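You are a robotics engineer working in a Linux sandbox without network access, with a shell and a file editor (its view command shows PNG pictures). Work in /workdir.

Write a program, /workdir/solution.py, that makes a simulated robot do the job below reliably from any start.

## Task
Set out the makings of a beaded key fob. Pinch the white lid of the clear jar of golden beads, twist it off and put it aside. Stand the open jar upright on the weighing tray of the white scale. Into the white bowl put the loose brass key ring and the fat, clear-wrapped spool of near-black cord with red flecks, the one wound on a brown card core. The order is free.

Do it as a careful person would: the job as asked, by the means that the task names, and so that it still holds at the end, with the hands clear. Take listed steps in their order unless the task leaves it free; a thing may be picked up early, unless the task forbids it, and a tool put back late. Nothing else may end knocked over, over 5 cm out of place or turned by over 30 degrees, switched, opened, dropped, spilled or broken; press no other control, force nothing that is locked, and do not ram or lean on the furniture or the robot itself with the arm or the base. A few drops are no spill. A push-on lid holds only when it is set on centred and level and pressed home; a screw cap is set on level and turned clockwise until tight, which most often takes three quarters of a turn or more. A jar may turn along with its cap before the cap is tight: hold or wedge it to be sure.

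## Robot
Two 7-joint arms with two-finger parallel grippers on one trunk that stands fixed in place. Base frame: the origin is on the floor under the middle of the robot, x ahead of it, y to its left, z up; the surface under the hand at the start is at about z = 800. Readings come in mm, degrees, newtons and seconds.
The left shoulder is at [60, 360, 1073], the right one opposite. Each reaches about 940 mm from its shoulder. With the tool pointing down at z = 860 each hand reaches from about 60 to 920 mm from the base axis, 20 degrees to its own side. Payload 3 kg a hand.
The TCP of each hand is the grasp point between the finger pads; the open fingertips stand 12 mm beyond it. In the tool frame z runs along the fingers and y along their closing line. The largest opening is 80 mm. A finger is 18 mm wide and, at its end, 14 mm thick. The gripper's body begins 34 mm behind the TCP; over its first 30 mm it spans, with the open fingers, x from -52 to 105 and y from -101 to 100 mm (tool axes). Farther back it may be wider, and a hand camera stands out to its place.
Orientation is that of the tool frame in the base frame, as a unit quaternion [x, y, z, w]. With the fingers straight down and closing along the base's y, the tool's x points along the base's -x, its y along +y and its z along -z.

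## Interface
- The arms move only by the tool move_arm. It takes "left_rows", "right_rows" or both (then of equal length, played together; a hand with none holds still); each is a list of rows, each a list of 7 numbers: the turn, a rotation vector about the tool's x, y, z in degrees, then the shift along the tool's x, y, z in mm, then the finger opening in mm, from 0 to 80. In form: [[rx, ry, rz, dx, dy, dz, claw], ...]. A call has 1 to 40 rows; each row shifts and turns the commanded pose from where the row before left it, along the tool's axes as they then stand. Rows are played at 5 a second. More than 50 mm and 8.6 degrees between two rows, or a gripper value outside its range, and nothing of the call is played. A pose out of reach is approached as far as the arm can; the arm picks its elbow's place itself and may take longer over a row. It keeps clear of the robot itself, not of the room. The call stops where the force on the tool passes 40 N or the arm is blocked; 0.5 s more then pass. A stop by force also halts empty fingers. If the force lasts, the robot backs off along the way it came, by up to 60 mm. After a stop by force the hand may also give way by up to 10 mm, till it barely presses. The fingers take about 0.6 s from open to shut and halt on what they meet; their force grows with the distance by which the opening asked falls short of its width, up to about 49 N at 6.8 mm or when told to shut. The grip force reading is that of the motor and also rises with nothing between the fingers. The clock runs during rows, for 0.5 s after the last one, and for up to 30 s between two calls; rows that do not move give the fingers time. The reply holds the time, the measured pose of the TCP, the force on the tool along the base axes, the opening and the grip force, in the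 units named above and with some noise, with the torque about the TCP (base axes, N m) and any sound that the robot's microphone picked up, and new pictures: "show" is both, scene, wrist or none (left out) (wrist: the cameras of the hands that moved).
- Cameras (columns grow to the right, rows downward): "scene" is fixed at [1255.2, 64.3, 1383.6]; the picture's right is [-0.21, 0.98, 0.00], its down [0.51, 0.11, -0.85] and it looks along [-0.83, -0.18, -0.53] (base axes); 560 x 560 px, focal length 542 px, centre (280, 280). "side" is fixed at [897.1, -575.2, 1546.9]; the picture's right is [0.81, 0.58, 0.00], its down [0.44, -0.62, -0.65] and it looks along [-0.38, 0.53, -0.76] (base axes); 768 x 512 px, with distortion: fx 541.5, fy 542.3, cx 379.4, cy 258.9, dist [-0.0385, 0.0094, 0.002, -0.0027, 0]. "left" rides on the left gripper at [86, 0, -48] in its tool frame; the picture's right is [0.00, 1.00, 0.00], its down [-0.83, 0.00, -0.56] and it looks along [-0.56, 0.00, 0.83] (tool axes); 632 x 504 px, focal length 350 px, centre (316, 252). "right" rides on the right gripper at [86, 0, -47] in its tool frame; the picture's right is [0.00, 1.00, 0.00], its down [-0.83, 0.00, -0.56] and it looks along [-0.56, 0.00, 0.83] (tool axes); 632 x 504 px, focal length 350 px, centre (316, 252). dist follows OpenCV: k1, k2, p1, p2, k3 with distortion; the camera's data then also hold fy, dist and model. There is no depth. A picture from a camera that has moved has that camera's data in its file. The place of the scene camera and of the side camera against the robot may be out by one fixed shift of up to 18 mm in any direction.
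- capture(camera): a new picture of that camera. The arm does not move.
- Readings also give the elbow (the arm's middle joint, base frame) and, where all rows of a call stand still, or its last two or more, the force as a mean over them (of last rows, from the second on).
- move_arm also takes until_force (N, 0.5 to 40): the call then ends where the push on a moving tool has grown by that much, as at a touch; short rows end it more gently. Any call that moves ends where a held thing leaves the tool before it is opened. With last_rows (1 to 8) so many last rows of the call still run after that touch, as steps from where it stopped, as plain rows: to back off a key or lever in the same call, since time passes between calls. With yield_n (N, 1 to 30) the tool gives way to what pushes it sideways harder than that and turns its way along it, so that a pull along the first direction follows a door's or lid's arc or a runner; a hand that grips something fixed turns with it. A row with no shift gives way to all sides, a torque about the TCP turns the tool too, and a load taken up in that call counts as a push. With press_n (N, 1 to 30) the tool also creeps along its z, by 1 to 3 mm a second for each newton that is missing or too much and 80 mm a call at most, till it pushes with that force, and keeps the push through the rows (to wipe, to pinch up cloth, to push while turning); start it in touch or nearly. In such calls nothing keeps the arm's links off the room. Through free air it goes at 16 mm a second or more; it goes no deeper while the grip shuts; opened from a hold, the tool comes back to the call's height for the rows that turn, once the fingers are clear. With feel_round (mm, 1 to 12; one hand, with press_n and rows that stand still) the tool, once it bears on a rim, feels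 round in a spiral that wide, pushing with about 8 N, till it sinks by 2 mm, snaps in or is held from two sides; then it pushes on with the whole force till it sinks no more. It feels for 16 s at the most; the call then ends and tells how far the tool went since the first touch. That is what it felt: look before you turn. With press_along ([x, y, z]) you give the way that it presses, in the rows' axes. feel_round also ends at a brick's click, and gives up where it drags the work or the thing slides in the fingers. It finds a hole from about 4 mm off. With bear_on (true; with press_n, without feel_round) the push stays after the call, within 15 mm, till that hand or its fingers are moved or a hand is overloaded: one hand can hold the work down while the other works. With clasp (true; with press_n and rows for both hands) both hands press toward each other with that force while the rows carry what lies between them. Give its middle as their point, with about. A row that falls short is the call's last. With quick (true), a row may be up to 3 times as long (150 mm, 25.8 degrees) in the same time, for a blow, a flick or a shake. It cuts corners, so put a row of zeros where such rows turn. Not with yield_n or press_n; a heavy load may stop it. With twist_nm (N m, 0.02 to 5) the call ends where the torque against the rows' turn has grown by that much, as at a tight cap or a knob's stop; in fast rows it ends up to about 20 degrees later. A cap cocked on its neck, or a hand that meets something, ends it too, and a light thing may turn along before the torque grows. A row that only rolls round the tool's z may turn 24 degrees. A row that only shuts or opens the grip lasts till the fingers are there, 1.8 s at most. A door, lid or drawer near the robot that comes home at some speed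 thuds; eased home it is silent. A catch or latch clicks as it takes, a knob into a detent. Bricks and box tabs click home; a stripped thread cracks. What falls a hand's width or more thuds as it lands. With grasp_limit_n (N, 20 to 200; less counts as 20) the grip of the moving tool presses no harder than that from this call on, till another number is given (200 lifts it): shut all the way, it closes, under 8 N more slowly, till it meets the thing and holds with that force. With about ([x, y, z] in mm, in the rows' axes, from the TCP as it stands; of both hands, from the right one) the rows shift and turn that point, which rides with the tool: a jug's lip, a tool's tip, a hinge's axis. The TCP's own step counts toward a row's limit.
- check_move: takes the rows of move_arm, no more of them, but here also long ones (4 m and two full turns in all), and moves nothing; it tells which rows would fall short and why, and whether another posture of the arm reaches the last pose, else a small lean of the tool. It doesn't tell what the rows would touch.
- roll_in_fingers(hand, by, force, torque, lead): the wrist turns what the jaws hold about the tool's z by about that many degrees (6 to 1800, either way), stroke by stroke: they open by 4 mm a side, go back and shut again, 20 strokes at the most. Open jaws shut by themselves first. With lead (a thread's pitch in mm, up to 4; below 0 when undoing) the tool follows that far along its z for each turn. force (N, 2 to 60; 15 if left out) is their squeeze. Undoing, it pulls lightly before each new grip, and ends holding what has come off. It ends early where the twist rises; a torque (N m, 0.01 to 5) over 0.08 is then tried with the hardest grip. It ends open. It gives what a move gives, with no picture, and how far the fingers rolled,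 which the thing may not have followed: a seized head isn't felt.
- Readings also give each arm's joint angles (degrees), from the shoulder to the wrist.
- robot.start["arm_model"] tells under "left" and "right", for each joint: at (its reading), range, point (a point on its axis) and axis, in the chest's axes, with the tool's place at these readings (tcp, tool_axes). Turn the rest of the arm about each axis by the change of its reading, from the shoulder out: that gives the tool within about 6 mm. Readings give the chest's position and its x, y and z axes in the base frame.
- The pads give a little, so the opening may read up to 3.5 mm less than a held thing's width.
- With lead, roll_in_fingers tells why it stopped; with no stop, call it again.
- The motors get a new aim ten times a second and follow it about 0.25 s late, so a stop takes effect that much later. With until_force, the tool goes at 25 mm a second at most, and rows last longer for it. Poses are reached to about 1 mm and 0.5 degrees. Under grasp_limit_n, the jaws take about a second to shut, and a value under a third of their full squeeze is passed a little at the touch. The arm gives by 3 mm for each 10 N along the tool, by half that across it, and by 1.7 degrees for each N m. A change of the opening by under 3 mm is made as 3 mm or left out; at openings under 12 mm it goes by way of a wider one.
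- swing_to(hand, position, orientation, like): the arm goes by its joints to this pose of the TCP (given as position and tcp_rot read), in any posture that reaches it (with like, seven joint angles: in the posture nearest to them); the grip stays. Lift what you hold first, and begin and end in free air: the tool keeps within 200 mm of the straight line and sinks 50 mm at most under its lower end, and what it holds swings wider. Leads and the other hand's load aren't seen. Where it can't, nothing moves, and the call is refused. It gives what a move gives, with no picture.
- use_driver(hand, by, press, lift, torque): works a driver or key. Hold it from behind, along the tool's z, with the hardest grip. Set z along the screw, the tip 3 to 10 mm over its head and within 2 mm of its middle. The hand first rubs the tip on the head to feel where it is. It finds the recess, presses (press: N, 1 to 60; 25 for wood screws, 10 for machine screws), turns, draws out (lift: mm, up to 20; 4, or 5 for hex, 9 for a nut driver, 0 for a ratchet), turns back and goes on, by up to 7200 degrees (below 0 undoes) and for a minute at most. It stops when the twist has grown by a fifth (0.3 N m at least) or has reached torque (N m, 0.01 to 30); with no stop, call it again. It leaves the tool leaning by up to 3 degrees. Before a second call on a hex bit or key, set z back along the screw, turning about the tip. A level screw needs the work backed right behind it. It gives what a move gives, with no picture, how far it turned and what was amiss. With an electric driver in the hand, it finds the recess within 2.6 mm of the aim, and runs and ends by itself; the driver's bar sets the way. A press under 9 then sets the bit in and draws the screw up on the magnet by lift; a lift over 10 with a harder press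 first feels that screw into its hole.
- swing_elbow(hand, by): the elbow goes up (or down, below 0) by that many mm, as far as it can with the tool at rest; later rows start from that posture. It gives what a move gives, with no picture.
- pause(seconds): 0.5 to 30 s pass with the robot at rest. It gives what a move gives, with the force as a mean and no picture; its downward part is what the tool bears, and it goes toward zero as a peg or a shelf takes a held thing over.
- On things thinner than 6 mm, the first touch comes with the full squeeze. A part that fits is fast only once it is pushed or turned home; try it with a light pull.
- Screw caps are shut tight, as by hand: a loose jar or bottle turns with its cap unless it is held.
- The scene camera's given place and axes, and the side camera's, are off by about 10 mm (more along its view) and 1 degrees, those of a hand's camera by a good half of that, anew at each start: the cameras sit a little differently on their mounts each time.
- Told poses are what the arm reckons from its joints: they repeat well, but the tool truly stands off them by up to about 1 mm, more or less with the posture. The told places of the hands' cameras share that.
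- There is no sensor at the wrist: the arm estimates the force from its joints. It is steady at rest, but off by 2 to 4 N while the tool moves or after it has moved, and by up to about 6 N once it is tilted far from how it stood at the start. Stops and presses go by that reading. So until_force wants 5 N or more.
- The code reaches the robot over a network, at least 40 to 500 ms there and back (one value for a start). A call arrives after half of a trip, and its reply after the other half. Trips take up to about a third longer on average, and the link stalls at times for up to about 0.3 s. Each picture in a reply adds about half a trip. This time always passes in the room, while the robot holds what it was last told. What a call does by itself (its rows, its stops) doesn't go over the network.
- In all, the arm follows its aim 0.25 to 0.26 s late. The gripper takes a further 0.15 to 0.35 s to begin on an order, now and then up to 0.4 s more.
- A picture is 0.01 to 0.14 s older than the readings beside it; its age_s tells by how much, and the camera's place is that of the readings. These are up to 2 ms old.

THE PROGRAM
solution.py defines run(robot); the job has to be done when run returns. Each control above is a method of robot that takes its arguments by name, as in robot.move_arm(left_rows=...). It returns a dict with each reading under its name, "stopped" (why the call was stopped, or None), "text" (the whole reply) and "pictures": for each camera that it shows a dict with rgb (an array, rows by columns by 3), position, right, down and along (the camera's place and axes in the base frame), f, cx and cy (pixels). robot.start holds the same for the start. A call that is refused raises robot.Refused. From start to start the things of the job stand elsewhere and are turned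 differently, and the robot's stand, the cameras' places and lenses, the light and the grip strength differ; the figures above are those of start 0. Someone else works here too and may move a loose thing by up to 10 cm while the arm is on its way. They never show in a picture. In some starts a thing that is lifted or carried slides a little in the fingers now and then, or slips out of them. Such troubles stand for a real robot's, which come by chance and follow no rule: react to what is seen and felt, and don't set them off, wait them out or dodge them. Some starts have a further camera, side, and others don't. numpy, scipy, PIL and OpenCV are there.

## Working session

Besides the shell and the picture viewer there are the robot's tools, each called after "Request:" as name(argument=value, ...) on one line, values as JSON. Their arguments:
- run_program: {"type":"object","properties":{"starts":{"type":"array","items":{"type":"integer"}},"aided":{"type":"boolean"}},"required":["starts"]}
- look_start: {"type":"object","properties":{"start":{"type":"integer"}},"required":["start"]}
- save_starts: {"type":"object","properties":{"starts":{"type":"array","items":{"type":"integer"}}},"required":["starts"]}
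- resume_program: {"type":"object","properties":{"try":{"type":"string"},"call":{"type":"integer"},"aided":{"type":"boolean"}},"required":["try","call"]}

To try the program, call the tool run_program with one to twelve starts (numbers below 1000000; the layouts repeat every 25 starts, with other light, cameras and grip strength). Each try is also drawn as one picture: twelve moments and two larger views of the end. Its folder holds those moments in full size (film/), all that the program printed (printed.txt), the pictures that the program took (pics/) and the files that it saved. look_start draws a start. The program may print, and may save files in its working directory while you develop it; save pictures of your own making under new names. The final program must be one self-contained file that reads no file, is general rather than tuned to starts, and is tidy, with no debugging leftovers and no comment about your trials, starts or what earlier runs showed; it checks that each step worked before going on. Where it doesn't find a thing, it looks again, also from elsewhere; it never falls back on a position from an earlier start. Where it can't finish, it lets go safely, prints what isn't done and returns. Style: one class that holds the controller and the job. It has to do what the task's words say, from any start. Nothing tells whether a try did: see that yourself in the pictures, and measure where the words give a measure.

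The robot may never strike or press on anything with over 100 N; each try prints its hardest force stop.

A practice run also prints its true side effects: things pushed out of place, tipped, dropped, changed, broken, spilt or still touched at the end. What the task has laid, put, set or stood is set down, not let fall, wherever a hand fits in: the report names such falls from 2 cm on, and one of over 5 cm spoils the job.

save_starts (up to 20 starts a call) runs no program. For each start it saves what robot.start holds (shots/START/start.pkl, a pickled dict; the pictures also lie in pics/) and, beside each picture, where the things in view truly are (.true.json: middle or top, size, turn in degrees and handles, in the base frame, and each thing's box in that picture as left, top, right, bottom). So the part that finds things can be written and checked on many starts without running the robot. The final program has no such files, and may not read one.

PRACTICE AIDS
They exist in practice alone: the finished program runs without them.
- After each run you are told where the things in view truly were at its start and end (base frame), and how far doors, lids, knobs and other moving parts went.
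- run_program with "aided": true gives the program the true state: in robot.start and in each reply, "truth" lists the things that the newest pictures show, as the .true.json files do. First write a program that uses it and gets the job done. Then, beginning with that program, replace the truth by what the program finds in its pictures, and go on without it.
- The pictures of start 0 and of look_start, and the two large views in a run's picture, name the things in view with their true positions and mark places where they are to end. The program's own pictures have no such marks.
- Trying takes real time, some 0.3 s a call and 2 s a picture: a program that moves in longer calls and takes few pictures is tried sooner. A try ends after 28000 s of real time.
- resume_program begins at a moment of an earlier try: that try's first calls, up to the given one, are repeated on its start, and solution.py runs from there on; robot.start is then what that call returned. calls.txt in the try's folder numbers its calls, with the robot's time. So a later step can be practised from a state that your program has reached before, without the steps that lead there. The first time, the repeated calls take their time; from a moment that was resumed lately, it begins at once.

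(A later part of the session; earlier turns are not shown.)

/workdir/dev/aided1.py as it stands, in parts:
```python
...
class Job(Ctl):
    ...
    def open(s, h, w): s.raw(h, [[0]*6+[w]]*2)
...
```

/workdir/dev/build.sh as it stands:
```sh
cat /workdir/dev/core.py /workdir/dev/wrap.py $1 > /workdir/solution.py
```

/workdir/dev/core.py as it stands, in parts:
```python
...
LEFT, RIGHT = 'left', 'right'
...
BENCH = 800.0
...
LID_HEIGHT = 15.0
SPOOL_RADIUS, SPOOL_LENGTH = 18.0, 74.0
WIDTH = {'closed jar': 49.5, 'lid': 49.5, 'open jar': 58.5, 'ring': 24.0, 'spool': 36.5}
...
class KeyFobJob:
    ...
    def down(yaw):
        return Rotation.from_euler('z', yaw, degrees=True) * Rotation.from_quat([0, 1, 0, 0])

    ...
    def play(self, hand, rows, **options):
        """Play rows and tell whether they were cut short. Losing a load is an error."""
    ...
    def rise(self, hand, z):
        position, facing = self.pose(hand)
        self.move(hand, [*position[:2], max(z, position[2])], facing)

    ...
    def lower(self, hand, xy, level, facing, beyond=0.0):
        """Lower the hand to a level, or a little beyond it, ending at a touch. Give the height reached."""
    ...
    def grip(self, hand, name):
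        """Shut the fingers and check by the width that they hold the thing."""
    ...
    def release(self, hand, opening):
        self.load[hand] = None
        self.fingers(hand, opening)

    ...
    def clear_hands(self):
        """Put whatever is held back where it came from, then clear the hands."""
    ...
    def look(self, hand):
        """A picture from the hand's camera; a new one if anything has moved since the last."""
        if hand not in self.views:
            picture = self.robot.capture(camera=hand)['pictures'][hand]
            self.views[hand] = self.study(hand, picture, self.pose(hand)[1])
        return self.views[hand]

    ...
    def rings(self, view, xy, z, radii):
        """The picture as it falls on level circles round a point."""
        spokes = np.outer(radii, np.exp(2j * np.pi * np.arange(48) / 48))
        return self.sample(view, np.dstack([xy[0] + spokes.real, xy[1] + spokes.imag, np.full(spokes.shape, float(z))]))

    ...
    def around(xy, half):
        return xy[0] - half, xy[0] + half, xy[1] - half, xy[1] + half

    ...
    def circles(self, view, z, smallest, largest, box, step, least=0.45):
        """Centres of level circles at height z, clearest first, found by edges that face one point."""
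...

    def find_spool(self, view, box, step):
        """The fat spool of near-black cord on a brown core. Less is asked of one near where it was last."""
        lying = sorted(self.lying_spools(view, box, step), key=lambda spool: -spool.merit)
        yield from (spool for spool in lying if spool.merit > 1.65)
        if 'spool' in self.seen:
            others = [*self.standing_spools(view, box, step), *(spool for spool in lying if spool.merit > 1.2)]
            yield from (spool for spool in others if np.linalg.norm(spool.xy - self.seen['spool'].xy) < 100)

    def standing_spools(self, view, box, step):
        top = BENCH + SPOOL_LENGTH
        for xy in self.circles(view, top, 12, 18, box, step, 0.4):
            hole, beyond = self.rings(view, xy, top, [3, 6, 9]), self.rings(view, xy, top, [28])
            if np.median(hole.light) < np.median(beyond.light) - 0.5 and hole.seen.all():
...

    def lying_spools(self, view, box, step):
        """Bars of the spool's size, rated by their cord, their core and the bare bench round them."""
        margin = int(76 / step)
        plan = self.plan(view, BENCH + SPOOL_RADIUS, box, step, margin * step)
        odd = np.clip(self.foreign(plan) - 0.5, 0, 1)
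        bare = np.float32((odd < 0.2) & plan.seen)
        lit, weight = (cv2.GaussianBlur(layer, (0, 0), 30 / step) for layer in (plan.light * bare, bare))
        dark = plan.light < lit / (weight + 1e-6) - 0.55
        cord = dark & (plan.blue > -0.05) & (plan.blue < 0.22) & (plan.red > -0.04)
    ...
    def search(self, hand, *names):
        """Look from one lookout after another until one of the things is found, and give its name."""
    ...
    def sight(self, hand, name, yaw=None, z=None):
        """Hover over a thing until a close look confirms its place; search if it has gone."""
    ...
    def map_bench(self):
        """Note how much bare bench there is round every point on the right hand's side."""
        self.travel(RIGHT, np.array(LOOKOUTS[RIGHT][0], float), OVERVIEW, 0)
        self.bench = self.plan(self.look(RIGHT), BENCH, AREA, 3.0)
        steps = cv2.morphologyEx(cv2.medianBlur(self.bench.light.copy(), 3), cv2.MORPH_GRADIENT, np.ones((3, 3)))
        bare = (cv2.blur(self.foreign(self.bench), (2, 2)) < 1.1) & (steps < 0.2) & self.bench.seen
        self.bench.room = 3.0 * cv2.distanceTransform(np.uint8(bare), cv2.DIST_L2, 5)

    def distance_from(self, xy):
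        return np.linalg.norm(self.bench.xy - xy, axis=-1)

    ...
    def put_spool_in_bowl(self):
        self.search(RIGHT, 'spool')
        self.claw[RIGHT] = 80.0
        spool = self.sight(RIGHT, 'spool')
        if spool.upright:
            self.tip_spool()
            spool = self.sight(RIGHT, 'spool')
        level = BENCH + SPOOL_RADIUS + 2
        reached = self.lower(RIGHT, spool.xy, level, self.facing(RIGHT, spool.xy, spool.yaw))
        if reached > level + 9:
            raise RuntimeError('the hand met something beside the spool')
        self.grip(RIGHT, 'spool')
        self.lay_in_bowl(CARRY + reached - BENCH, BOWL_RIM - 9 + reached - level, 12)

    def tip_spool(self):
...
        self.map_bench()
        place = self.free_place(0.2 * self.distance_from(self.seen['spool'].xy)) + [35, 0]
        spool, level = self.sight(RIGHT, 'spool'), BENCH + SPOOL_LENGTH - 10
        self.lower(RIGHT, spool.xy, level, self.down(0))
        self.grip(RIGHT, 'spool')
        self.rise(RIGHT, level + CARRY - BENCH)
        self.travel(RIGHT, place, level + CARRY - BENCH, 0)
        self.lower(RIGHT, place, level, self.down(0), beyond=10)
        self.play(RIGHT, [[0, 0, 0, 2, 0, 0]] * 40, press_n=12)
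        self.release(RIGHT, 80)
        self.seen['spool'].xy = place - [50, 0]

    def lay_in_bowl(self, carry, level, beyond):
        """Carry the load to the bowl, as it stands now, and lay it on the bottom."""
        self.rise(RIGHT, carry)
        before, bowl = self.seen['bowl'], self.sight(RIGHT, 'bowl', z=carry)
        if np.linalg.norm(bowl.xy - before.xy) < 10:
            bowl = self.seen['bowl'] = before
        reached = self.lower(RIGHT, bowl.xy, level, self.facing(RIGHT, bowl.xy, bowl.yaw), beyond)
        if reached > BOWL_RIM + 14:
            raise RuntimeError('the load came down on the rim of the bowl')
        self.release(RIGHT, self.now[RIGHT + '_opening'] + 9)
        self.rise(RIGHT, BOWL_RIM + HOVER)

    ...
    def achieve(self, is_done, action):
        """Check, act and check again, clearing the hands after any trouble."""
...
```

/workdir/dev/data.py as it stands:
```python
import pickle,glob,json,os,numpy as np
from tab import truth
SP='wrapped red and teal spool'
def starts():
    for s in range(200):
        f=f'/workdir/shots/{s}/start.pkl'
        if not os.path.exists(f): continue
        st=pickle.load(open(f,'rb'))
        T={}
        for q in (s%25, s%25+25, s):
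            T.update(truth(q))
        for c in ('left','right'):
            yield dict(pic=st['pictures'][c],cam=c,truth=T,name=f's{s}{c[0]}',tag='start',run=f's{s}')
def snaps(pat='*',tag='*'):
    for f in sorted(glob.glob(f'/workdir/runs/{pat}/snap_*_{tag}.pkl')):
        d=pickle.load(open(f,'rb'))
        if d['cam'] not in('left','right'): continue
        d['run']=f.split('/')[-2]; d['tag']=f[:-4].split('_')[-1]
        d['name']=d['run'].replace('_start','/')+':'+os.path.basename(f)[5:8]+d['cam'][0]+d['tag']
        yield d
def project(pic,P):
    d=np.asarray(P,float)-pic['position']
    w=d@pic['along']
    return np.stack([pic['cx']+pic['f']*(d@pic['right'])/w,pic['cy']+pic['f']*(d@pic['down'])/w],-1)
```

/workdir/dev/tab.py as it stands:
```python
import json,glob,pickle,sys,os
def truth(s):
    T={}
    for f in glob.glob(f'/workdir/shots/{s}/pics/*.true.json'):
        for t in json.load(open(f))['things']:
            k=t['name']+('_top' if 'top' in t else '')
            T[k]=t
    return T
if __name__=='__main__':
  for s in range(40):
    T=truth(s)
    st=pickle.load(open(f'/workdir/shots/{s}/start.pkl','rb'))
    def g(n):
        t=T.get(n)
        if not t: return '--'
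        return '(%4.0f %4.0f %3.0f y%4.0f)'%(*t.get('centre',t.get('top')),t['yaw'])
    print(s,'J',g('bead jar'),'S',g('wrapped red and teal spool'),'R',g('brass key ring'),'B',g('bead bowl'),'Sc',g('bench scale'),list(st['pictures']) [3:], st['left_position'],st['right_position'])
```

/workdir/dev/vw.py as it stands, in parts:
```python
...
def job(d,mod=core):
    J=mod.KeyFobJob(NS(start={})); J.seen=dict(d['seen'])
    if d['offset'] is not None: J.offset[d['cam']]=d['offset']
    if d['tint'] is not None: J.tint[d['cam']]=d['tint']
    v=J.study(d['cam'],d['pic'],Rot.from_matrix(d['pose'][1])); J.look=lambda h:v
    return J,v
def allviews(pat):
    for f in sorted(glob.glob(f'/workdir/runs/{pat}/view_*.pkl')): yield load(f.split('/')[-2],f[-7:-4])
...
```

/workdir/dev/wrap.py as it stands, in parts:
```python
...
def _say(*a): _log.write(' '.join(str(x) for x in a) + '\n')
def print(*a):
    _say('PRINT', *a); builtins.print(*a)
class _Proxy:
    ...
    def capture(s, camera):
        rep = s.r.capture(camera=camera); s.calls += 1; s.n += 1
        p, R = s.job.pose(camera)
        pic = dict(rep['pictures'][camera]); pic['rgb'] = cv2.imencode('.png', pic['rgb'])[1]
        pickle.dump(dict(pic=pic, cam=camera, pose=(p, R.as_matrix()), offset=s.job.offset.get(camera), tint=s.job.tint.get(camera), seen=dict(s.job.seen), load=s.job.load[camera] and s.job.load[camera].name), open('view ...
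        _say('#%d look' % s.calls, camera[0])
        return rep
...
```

View /tmp/a.png

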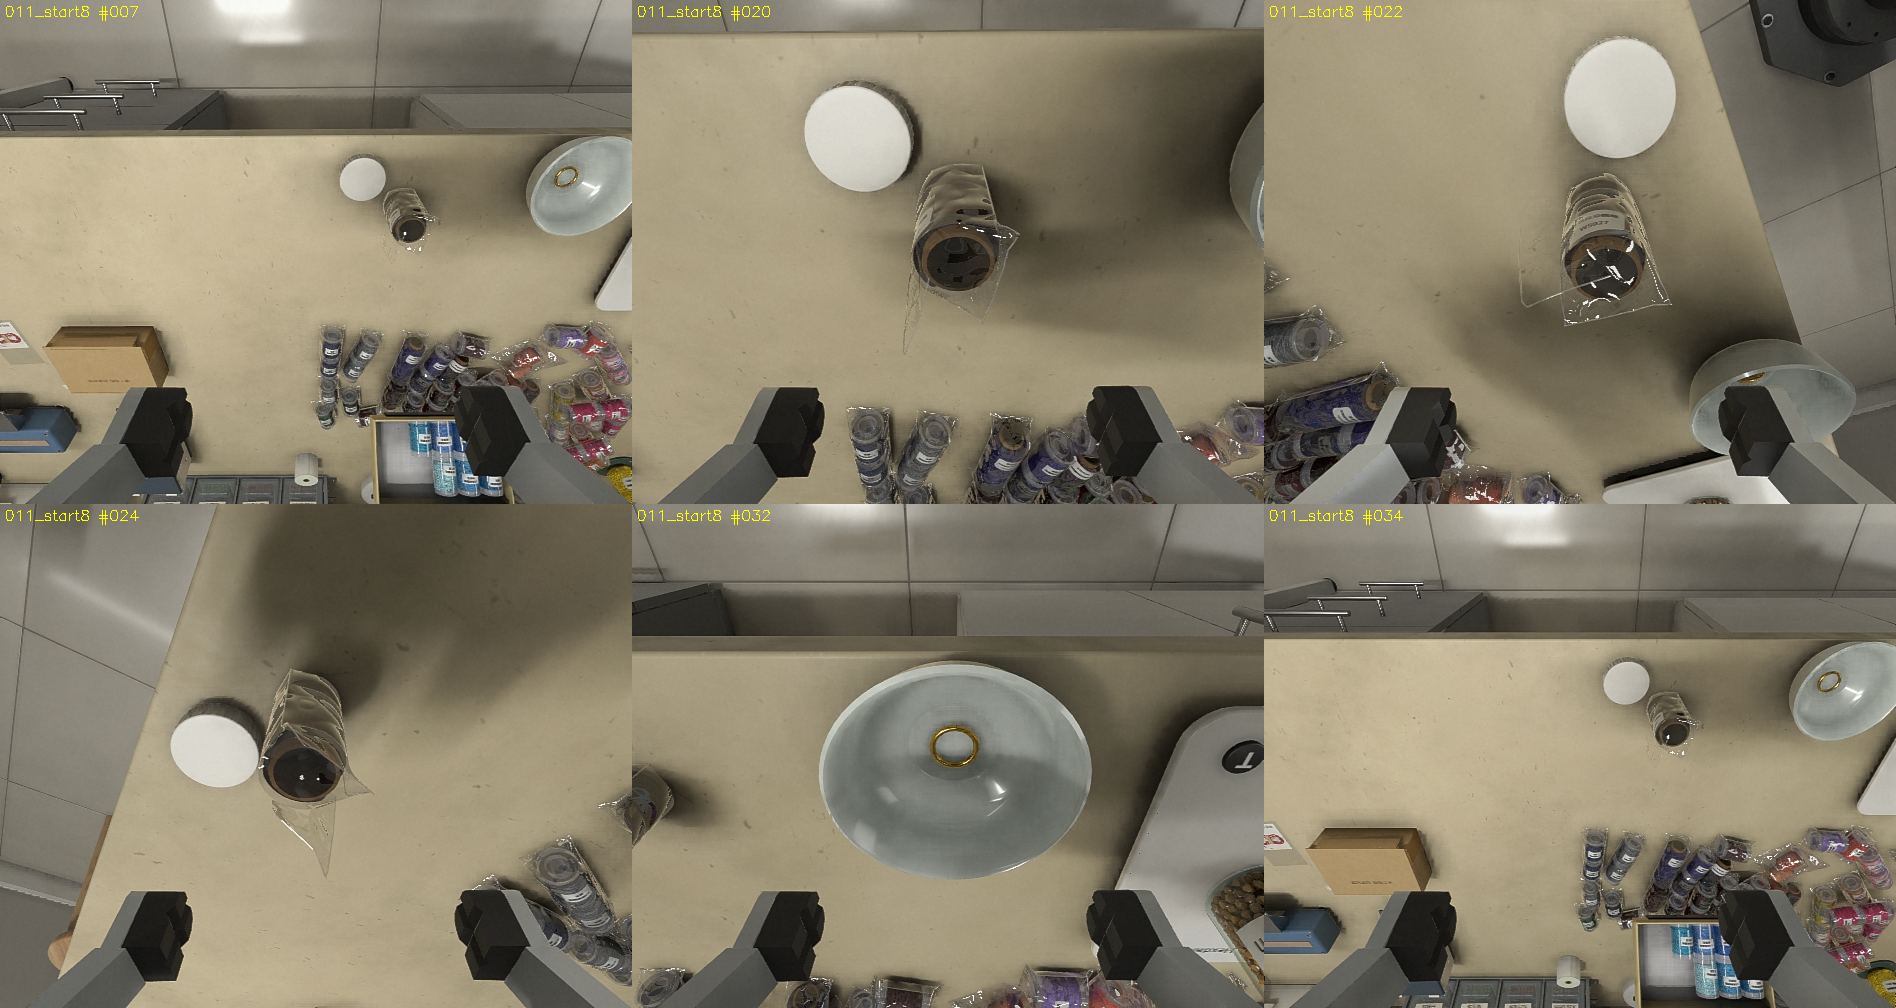

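```bash
cd /workdir/dev && cat > e9.py <<'EOF'
import vw,core,numpy as np,glob
from data import snaps,starts
from types import SimpleNamespace as NS
from scipy.spatial.transform import Rotation as Rot
np.set_printoptions(suppress=True,linewidth=220,precision=2)
def feats(J,v,box,step):
    top=868
    for xy in J.circles(v,top,11,17,box,step,0.35):
        r=J.rings(v,xy,top,[3,6,8,10,11.5,13,14.5,16,28])
        if not r.seen[:8].all(): continue
        brown=(r.red[3:8].max(0)>0.06)
        yield xy,np.median(r.light[:3])-np.median(r.light[8]),brown.mean(),np.median(r.red,1)
for d in vw.allviews('011_start8'):
    J,v=vw.job(d)
    for box,step in ((core.AREA,2.),(J.around([610,-133],30),1.)):
        for f in feats(J,v,box,step):
            if np.linalg.norm(f[0]-[610,-133])<25: print(d['name'],step,round(d['pose'][0][2]),*[np.round(x,2) for x in f])
            elif f[1]<-.4 and f[2]>.45: print('   FP',d['name'],step,*[np.round(x,2) for x in f])
for d in vw.allviews('009*'):
    J,v=vw.job(d)
    if d['cam']!='right': continue
    for box,step in ((core.AREA,2.),(J.around(d['pose'][0],30),1.)):
        for f in feats(J,v,box,step):
            if f[1]<-.4 and f[2]>.45: print('   FP',d['name'],step,*[np.round(x,2) for x in f])
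EOF
python3 e9.py
```

```text
011_start8 #007 2.0 1130 [ 616.09 -134.34] -1.06 0.85 [-0.   -0.01 -0.    0.01  0.05  0.07  0.06  0.02  0.  ]
011_start8 #007 1.0 1130 [ 616.86 -133.14] -1.07 0.85 [ 0.   -0.01  0.    0.01  0.05  0.06  0.04  0.02  0.  ]
011_start8 #009 2.0 1131 [ 617.81 -130.15] -1.28 1.0 [-0.05 -0.01  0.01  0.04  0.09  0.09  0.07  0.03  0.  ]
   FP 011_start8 #009 2.0 [695.74 252.36] -0.52 0.65 [ 0.14  0.13  0.1   0.   -0.02 -0.01 -0.02 -0.04 -0.05]
   FP 011_start8 #009 2.0 [669.   239.72] -0.8 0.98 [ 0.16  0.17  0.16  0.16  0.16  0.15  0.13  0.07 -0.05]
011_start8 #009 1.0 1131 [ 617.11 -130.  ] -1.3 1.0 [-0.05 -0.01  0.    0.04  0.09  0.09  0.07  0.03  0.  ]
011_start8 #012 2.0 1130 [ 613.43 -142.3 ] -0.89 0.79 [ 0.02  0.01  0.02  0.03  0.04  0.06  0.06  0.05 -0.  ]
011_start8 #012 2.0 1130 [ 615.48 -135.58] -0.85 0.71 [-0.01  0.01  0.02  0.03  0.04  0.04  0.02  0.   -0.  ]
   FP 011_start8 #012 2.0 [ 761.98 -575.35] -0.7 0.88 [0.14 0.15 0.15 0.14 0.13 0.13 0.13 0.13 0.01]
011_start8 #012 1.0 1130 [ 615.75 -136.15] -0.86 0.71 [-0.02  0.01  0.02  0.02  0.05  0.05  0.02  0.   -0.  ]
011_start8 #012 1.0 1130 [ 612.11 -142.99] -0.88 0.71 [ 0.02  0.02  0.02  0.04  0.04  0.05  0.07  0.04 -0.  ]
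011_start8 #014 2.0 1130 [ 617.81 -137.86] -0.9 0.92 [-0.   -0.   -0.01  0.01  0.04  0.07  0.07  0.03  0.01]
011_start8 #014 1.0 1130 [ 617.12 -138.01] -0.9 0.94 [-0.01 -0.   -0.    0.01  0.04  0.07  0.06  0.03  0.01]
   FP 011_start8 #016 2.0 [830.33  -8.46] -0.98 0.96 [ 0.29  0.16  0.14  0.13  0.09  0.03  0.01 -0.   -0.  ]
011_start8 #016 1.0 1130 [ 617.96 -133.11] -0.73 0.67 [-0.05 -0.06 -0.06 -0.05 -0.02 -0.01  0.03  0.01 -0.  ]
011_start8 #016 1.0 1130 [ 616.81 -125.59] -0.76 0.46 [-0.05 -0.05 -0.04 -0.03  0.01  0.   -0.    0.   -0.  ]
011_start8 #018 2.0 1129 [ 615.7  -132.48] -1.28 1.0 [0.02 0.02 0.03 0.06 0.1  0.08 0.07 0.04 0.  ]
   FP 011_start8 #018 2.0 [628.01 184.2 ] -0.95 0.77 [ 0.15  0.15  0.14  0.13  0.11  0.08  0.02 -0.03 -0.05]
   FP 011_start8 #018 2.0 [626.1  190.08] -0.93 0.69 [ 0.16  0.14  0.12  0.11  0.06  0.02 -0.03 -0.05 -0.06]
   FP 011_start8 #018 2.0 [632.07 180.26] -0.91 0.9 [ 0.14  0.14  0.13  0.13  0.12  0.1   0.04 -0.02 -0.05]
011_start8 #018 1.0 1129 [ 615.1  -132.08] -1.27 0.98 [0.02 0.01 0.02 0.05 0.1  0.09 0.06 0.03 0.  ]
011_start8 #020 2.0 934 [ 615.53 -132.01] -1.14 0.83 [0.02 0.01 0.01 0.01 0.04 0.09 0.06 0.01 0.  ]
011_start8 #020 1.0 934 [ 615.08 -131.88] -1.15 0.88 [0.02 0.   0.01 0.01 0.03 0.1  0.06 0.01 0.  ]
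011_start8 #022 2.0 934 [ 608.62 -133.76] -0.71 0.83 [-0.02 -0.03 -0.01  0.    0.02  0.07  0.02 -0.    0.  ]
011_start8 #022 2.0 934 [ 609.82 -128.56] -0.68 0.83 [-0.03 -0.02 -0.02 -0.01  0.01  0.05  0.03  0.    0.01]
011_start8 #022 1.0 934 [ 608.83 -132.97] -0.66 0.88 [-0.03 -0.02 -0.02 -0.    0.02  0.07  0.05  0.    0.  ]
011_start8 #024 2.0 934 [ 613.88 -137.62] -1.42 0.79 [-0.02 -0.02 -0.01 -0.01  0.04  0.08  0.03 -0.   -0.  ]
011_start8 #024 1.0 934 [ 614.05 -137.04] -1.41 0.81 [-0.02 -0.02 -0.01 -0.01  0.03  0.09  0.04 -0.   -0.  ]
011_start8 #026 2.0 1130 [ 615.75 -137.53] -1.08 0.83 [-0.01 -0.01  0.01  0.02  0.04  0.06  0.06  0.05  0.  ]
011_start8 #026 2.0 1130 [ 616.11 -134.37] -1.06 0.88 [-0.01 -0.01 -0.    0.01  0.05  0.08  0.07  0.03  0.  ]
011_start8 #026 1.0 1130 [ 616.89 -133.12] -1.07 0.88 [-0.   -0.   -0.    0.01  0.05  0.06  0.05  0.02  0.  ]
011_start8 #034 2.0 1131 [ 612.03 -139.92] -1.08 0.85 [-0.02 -0.01 -0.    0.02  0.05  0.07  0.07  0.04  0.  ]
011_start8 #034 2.0 1131 [ 612.44 -136.6 ] -1.06 0.85 [ 0.   -0.   -0.01  0.02  0.06  0.07  0.05  0.01  0.  ]
011_start8 #034 1.0 1131 [ 613.8  -136.15] -1.07 0.9 [ 0.   -0.   -0.    0.02  0.05  0.05  0.05  0.02  0.  ]
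011_start8 #036 2.0 935 [ 611.69 -134.46] -1.12 0.92 [0.02 0.01 0.02 0.01 0.04 0.09 0.05 0.01 0.01]
011_start8 #036 1.0 935 [ 611.82 -134.04] -1.12 0.88 [0.02 0.01 0.01 0.02 0.04 0.09 0.04 0.01 0.01]
011_start8 #038 2.0 934 [ 610.32 -134.23] -1.42 0.88 [-0.02 -0.01 -0.01 -0.01  0.02  0.08  0.05 -0.   -0.  ]
011_start8 #038 1.0 934 [ 611.11 -134.09] -1.43 0.77 [-0.02 -0.01 -0.01 -0.01  0.03  0.08  0.04  0.   -0.  ]
011_start8 #040 2.0 934 [ 610.23 -134.19] -1.23 0.73 [-0.02 -0.01 -0.01 -0.    0.03  0.09  0.07  0.    0.  ]
011_start8 #040 1.0 934 [ 611.73 -133.93] -1.22 0.69 [-0.03 -0.01 -0.    0.    0.02  0.07  0.05  0.    0.  ]
011_start8 #042 2.0 934 [ 610.   -134.21] -1.37 0.77 [-0.03 -0.02 -0.02 -0.01  0.03  0.06  0.05 -0.    0.  ]
011_start8 #042 1.0 934 [ 611.91 -134.02] -1.37 0.79 [-0.02 -0.02 -0.02 -0.01  0.02  0.07  0.02 -0.    0.  ]
011_start8 #044 2.0 934 [ 610.11 -134.35] -1.24 0.79 [-0.02 -0.01 -0.01 -0.01  0.02  0.09  0.04  0.    0.  ]
011_start8 #044 1.0 934 [ 611.01 -133.96] -1.24 0.77 [-0.03 -0.   -0.01 -0.    0.02  0.08  0.02  0.    0.  ]
   FP 009_start45 #006 2.0 [ 662.14 -283.97] -0.92 0.69 [ 0.01  0.09  0.09  0.06  0.04  0.02  0.01  0.   -0.  ]
   FP 009_start45 #006 2.0 [ 657.89 -282.28] -0.9 0.92 [ 0.07  0.07  0.1   0.11  0.09  0.07  0.04  0.01 -0.  ]
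   FP 009_start45 #008 2.0 [820.83 -86.12] -0.96 0.52 [ 0.14  0.1   0.12  0.03 -0.   -0.   -0.   -0.   -0.01]
   FP 009_start45 #010 2.0 [770.59  12.49] -0.8 0.6 [ 0.38  0.18  0.14  0.09 -0.01 -0.02 -0.04 -0.04 -0.01]
   FP 009_start45 #035 2.0 [620.42 -73.92] -0.83 1.0 [ 0.25  0.28  0.25  0.22  0.23  0.21  0.13  0.07 -0.02]
   FP 009_start45 #035 2.0 [622.16 -64.81] -0.77 0.9 [ 0.25  0.26  0.25  0.17  0.09  0.08  0.04 -0.02 -0.  ]
   FP 009_start45 #035 1.0 [621.33 -73.94] -0.75 1.0 [ 0.26  0.27  0.25  0.21  0.21  0.19  0.14  0.07 -0.02]
   FP 009_start45 #035 1.0 [622.32 -77.63] -0.65 1.0 [ 0.24  0.24  0.21  0.2   0.16  0.14  0.1   0.07 -0.01]
   FP 009_start45 #035 1.0 [624.29 -63.48] -0.58 0.71 [ 0.25  0.24  0.21  0.1   0.05  0.03 -0.02 -0.02 -0.01]
   FP 009_start45 #035 1.0 [619.45 -61.96] -0.51 0.6 [ 0.23  0.22  0.23  0.2   0.18  0.05 -0.02 -0.03 -0.02]
   FP 009_start45 #035 1.0 [615.68 -63.44] -0.58 0.58 [ 0.23  0.21  0.22  0.19  0.1   0.07 -0.01 -0.02 -0.02]
   FP 009_start45 #035 1.0 [647.3  -92.21] -0.46 0.77 [0.13 0.13 0.1  0.1  0.09 0.02 0.01 0.   0.  ]
   FP 009_start45 #035 1.0 [609.42 -76.36] -0.7 0.54 [ 0.23  0.19  0.2   0.16  0.19  0.02 -0.04 -0.04 -0.  ]
   FP 009_start45 #042 2.0 [622.   -76.61] -0.58 1.0 [ 0.24  0.2   0.18  0.15  0.13  0.13  0.11  0.03 -0.02]
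   FP 009_start45 #042 2.0 [ 667.79 -284.37] -0.93 0.81 [ 0.04  0.09  0.08  0.09  0.07  0.04  0.01  0.   -0.  ]
   FP 009_start45 #084 2.0 [ 669.81 -287.52] -0.93 0.6 [-0.02  0.04  0.09  0.07  0.05  0.03  0.01  0.   -0.  ]
   FP 009_start45 #084 2.0 [ 662.42 -285.78] -0.88 0.88 [ 0.07  0.09  0.13  0.13  0.09  0.06  0.04  0.03 -0.  ]
   FP 009_start45 #099 2.0 [ 669.87 -287.84] -0.94 0.56 [ 0.01  0.06  0.09  0.07  0.04  0.03  0.01  0.   -0.  ]
   FP 009_start45 #099 2.0 [ 663.88 -285.85] -0.88 0.85 [ 0.09  0.08  0.08  0.1   0.09  0.07  0.05  0.02 -0.  ]
   FP 009_start49 #006 2.0 [ 698.27 -281.67] -0.86 0.9 [ 0.07  0.08  0.11  0.1   0.09  0.08  0.05  0.02 -0.  ]
   FP 009_start49 #006 2.0 [ 652.29 -281.9 ] -0.75 0.73 [ 0.02  0.05  0.07  0.08  0.04  0.   -0.01 -0.04 -0.  ]
   FP 009_start49 #008 2.0 [ 645.55 -298.42] -0.73 0.6 [0.02 0.03 0.04 0.07 0.05 0.01 0.01 0.   0.  ]
   FP 009_start49 #008 2.0 [ 687.63 -298.12] -0.9 0.73 [ 0.06  0.07  0.09  0.08  0.04  0.02 -0.   -0.   -0.  ]
   FP 009_start49 #010 2.0 [ 522.03 -371.22] -0.41 0.58 [-0.02 -0.02 -0.02 -0.01  0.01  0.04 -0.01 -0.01 -0.01]
   FP 009_start49 #035 2.0 [ 613.85 -116.19] -0.69 1.0 [ 0.25  0.22  0.23  0.2   0.17  0.13  0.05 -0.03 -0.  ]
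   FP 009_start49 #035 1.0 [ 613.7  -120.64] -0.73 0.98 [ 0.31  0.17  0.18  0.16  0.15  0.12  0.03  0.03 -0.02]
   FP 009_start49 #035 1.0 [ 618.84 -110.09] -0.79 0.69 [ 0.31  0.19  0.15  0.1   0.03 -0.03 -0.02 -0.02  0.03]
   FP 009_start49 #042 2.0 [ 701.61 -311.98] -0.89 0.88 [ 0.06  0.07  0.09  0.1   0.08  0.08  0.06  0.04 -0.  ]
   FP 009_start49 #042 2.0 [ 653.83 -312.44] -0.76 0.58 [ 0.03  0.04  0.05  0.06  0.06  0.06  0.02 -0.    0.  ]
   FP 009_start49 #042 2.0 [ 708.04 -309.49] -0.88 0.71 [-0.01  0.05  0.08  0.07  0.06  0.04  0.01  0.   -0.  ]
   FP 009_start49 #042 2.0 [ 612.25 -156.95] -0.64 0.79 [ 0.15  0.15  0.15  0.13  0.1   0.02 -0.   -0.01  0.01]
   FP 009_start49 #065 2.0 [ 655.16 -281.49] -0.73 0.58 [ 0.02  0.03  0.05  0.07  0.07  0.02  0.   -0.01 -0.  ]
   FP 009_start49 #065 2.0 [ 702.2  -282.12] -0.85 0.9 [ 0.05  0.06  0.1   0.1   0.08  0.07  0.05  0.02 -0.  ]
   FP 009_start49 #080 2.0 [ 717.97 -281.64] -0.79 0.85 [ 0.07  0.08  0.11  0.09  0.08  0.06  0.06  0.05 -0.  ]
   FP 009_start49 #080 2.0 [ 723.25 -281.02] -0.85 0.88 [-0.01  0.12  0.09  0.06  0.07  0.07  0.03  0.01 -0.  ]
   FP 009_start49 #094 2.0 [ 726.62 -346.84] -0.92 0.94 [0.01 0.08 0.09 0.11 0.11 0.09 0.07 0.04 0.  ]
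   FP 009_start49 #094 2.0 [ 731.4  -349.01] -0.95 0.94 [0.1  0.09 0.08 0.08 0.06 0.05 0.02 0.   0.  ]
   FP 009_start49 #096 1.0 [ 715.7  -357.93] -0.67 0.48 [-0.01  0.01  0.03  0.02  0.03  0.01  0.01  0.01  0.01]
   FP 009_start49 #103 2.0 [643.27  47.88] -0.7 0.77 [ 0.03  0.02  0.02  0.03  0.05  0.08  0.08  0.02 -0.1 ]
   FP 009_start49 #103 2.0 [639.12  47.63] -0.7 0.71 [ 0.02  0.02  0.02  0.04  0.05  0.07  0.02 -0.02 -0.09]
   FP 009_start49 #103 1.0 [643.34  47.91] -0.71 0.75 [ 0.03  0.02  0.02  0.03  0.05  0.08  0.08  0.02 -0.1 ]
   FP 009_start49 #110 2.0 [ 748.88 -573.91] -0.78 0.85 [0.14 0.15 0.15 0.14 0.14 0.14 0.14 0.12 0.01]
   FP 009_start56 #006 2.0 [ 666.06 -291.53] -0.9 0.52 [-0.    0.06  0.07  0.05  0.04  0.02  0.01  0.01 -0.  ]
   FP 009_start56 #006 2.0 [ 660.18 -288.43] -0.87 0.88 [ 0.07  0.08  0.11  0.1   0.08  0.07  0.05  0.02 -0.  ]
   FP 009_start56 #035 2.0 [ 551.76 -164.13] -0.77 1.0 [ 0.25  0.27  0.22  0.22  0.2   0.17  0.15  0.1  -0.03]
   FP 009_start56 #035 2.0 [ 573.53 -190.11] -0.56 0.98 [ 0.14  0.13  0.11  0.11  0.09  0.06  0.02 -0.01 -0.  ]
   FP 009_start56 #035 1.0 [ 551.7  -165.02] -0.77 1.0 [ 0.22  0.27  0.22  0.22  0.19  0.2   0.14  0.1  -0.02]
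   FP 009_start56 #035 1.0 [ 558.96 -157.15] -0.62 0.69 [ 0.24  0.22  0.2   0.13  0.11  0.07  0.02 -0.01  0.02]
   FP 009_start56 #035 1.0 [ 575.65 -189.99] -0.46 0.98 [ 0.14  0.11  0.11  0.1   0.09  0.05  0.02 -0.01 -0.  ]
   FP 009_start56 #035 1.0 [ 551.68 -152.33] -0.68 0.56 [ 0.24  0.2   0.16  0.14  0.08  0.05  0.   -0.02 -0.  ]
   FP 009_start56 #042 2.0 [ 550.12 -162.  ] -0.54 1.0 [ 0.19  0.2   0.17  0.15  0.14  0.1   0.04 -0.01 -0.01]
   FP 009_start56 #042 2.0 [ 548.42 -156.52] -0.53 0.79 [ 0.22  0.19  0.16  0.15  0.13  0.07  0.   -0.04 -0.01]
   FP 009_start56 #042 2.0 [ 661.75 -303.74] -0.84 0.83 [ 0.02  0.04  0.07  0.09  0.08  0.08  0.05  0.03 -0.  ]
   FP 009_start56 #042 2.0 [ 668.08 -300.18] -0.72 0.65 [-0.05  0.04  0.06  0.05  0.04  0.03  0.01  0.   -0.  ]
   FP 009_start56 #141 2.0 [ 660.56 -279.75] -0.86 0.88 [ 0.06  0.09  0.13  0.11  0.07  0.06  0.05  0.03 -0.  ]
   FP 009_start56 #141 2.0 [ 667.95 -281.78] -0.92 0.58 [-0.01  0.06  0.08  0.06  0.04  0.02  0.01  0.   -0.  ]
   FP 009_start56 #156 2.0 [ 660.5  -279.41] -0.88 0.83 [ 0.07  0.08  0.11  0.1   0.08  0.06  0.04  0.03 -0.  ]
   FP 009_start56 #156 2.0 [ 669.63 -281.3 ] -0.83 0.54 [ 0.01  0.07  0.07  0.08  0.05  0.01  0.    0.   -0.  ]
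```

```bash
cd /workdir/dev && python3 - <<'EOF'
s=open('core.py').read()
def rep(a,b,n=1):
    global s
    assert s.count(a)==n,(a,s.count(a))
    s=s.replace(a,b)
rep("SPOOL_RADIUS, SPOOL_LENGTH = 18.0, 74.0","SPOOL_RADIUS, SPOOL_LENGTH = 18.0, 68.0")
a=s.index("    def find_spool("); b=s.index("    def lying_spools(")
s=s[:a]+'''    def find_spool(self, view, box, step):
        """The fat spool of near-black cord on a brown core. Less is asked of one near where it was last."""
        def near_last(spool):
            return 'spool' in self.seen and np.linalg.norm(spool.xy - self.seen['spool'].xy) < 110

        yield from filter(near_last, self.standing_spools(view, box, step))
        lying = sorted(self.lying_spools(view, box, step), key=lambda spool: -spool.merit)
        yield from (spool for spool in lying if spool.merit > (1.2 if near_last(spool) else 1.65))

    def standing_spools(self, view, box, step):
        """Brown rings round a dark hole."""
        top = BENCH + SPOOL_LENGTH
        for xy in self.circles(view, top, 11, 17, box, step, 0.35):
            hole, core, beyond = (self.rings(view, xy, top, radii) for radii in ([3, 6, 8], [11.5, 13, 14.5], [28]))
            red = np.median(hole.red)
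            if (core.seen.all() and np.median(hole.light) < np.median(beyond.light) - 0.5 and red < 0.035
                    and np.mean(core.red.max(0) > max(red + 0.04, 0.05)) > 0.6):
                yield SimpleNamespace(xy=xy, z=top, yaw=0.0, upright=True)

'''+s[b:]
a=s.index("    def tip_spool("); b=s.index("    def lay_in_bowl(")
s=s[:a]+'''    def tip_spool(self, xy):
        """Lay a standing spool down: held at the top and drawn along under pressure, it pivots between the pads."""
        self.map_bench()
        ends = {yaw: xy + self.down(yaw).apply([60, 0, 0])[:2] for yaw in range(-120, 121, 30)}
        yaw = max(ends, key=lambda yaw: self.bench.room[self.distance_from(ends[yaw]) < 15].sum())
        spool = self.sight(RIGHT, 'spool', yaw)
        self.lower(RIGHT, spool.xy, BENCH + SPOOL_LENGTH - 9, self.down(yaw))
        self.grip(RIGHT, 'spool')
        self.play(RIGHT, [[0] * 6] * 4 + [[0, 0, 0, 2, 0, 0]] * 36, press_n=12)
        self.release(RIGHT, 80)
        spool.xy = ends[yaw]

'''+s[b:]
rep("self.tip_spool()","self.tip_spool(spool.xy)")
open('core.py','w').write(s)
EOF
cat > x2.py <<'EOF'

def _tr(J, tag):
    rep = J.robot.r.capture(camera='right'); J.robot.calls += 1
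    for t in rep['truth']:
        if 'teal' in t['name']: _say('TRUTH', tag, t); return np.array(t['centre'])
def _main(J):
    R = RIGHT
    J.clear_hands(); J.offset[R] = np.array([3.2, -2.3])
    J.seen['spool'] = SimpleNamespace(xy=np.array([620., -100]), z=874, yaw=0)
    J.search(R, 'spool')
    J.tip_spool(J.sight(R, 'spool').xy); _tr(J, 'tipped'); J.look(R); J.rise(R, 930); J.look(R); _tr(J, 'tipped')
    J.achieve(J.spool_is_in_bowl, J.put_spool_in_bowl)
    J.clear_hands()
EOF
sh build.sh /workdir/dev/x2.py
```

```text
(no output)
```

Request:
resume_program(try="008_start8", call=109, aided=true)

```text
start 8: the program ran to its end; ended at 405 s after 146 calls; force stops 0; side effects: none; picture: runs/012_start8/film.png
truly, at the start (base frame, mm): bead jar middle [697.0, -98.0, 846.0], turned 143.0 degrees; wrapped red and teal spool middle [711.0, -281.0, 818.0], turned -90.0 degrees; bead bowl top [575.0, 48.0, 807.0], turned -82.0 degrees; brass key ring middle [574.0, -74.0, 802.0], turned -93.0 degrees; bench scale pan top [678.0, 240.0, 818.0], turned -90.0 degrees; bench scale tare button middle [574.0, 185.0, 819.0], slid to -0.0 (shut 0.0, open 2.0); bench scale middle [660.0, 240.0, 809.0], turned -90.0 degrees; bead bowl middle [575.0, 48.0, 823.0], turned -82.0 degrees; wrapped lilac spool middle [827.0, 141.0, 814.0], turned 174.0 degrees; wrapped coral spool middle [838.0, 186.0, 814.0], turned 72.0 degrees; bead jar lid middle [697.0, -98.0, 889.0], turned 143.0 degrees; wrapped ivory spool middle [854.0, 293.0, 814.0], turned 46.0 degrees; iceland blue cord spool middle [903.0, -2.0, 922.0], turned -90.0 degrees; blossom twin pack middle [885.0, 239.0, 814.0], turned -52.0 degrees; sea blue cord spool middle [932.0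, -3.0, 956.0], turned -90.0 degrees; clear pack of orange cord middle [887.0, 114.0, 815.0], turned -90.0 degrees
truly, at the end (base frame, mm): bead jar middle [678.0, 240.0, 864.0], turned -58.0 degrees; wrapped red and teal spool middle [615.0, -56.0, 845.0], turned 164.0 degrees; bead bowl top [575.0, 48.0, 807.0], turned -82.0 degrees; brass key ring middle [575.0, 48.0, 809.0], turned 177.0 degrees; bench scale pan top [678.0, 240.0, 818.0], turned -90.0 degrees; order card middle [620.0, 670.0, 800.0], turned -94.0 degrees; bench scale tare button middle [574.0, 185.0, 819.0], slid to -0.0 (shut 0.0, open 2.0); bench scale middle [660.0, 240.0, 809.0], turned -90.0 degrees
truly, parts that move: bench scale tare button slides from 0 (shut) to 2 (open) mm: -0 at the start, -0 to -0 on the way, -0 at the end
Trouble: the hand met something beside the spool.
Trouble: the hand met something beside the spool.
Trouble: the hand met something beside the spool.
Trouble: the hand met something beside the spool.
Trouble: the fingers closed to 55 mm, which is not the spool.
```

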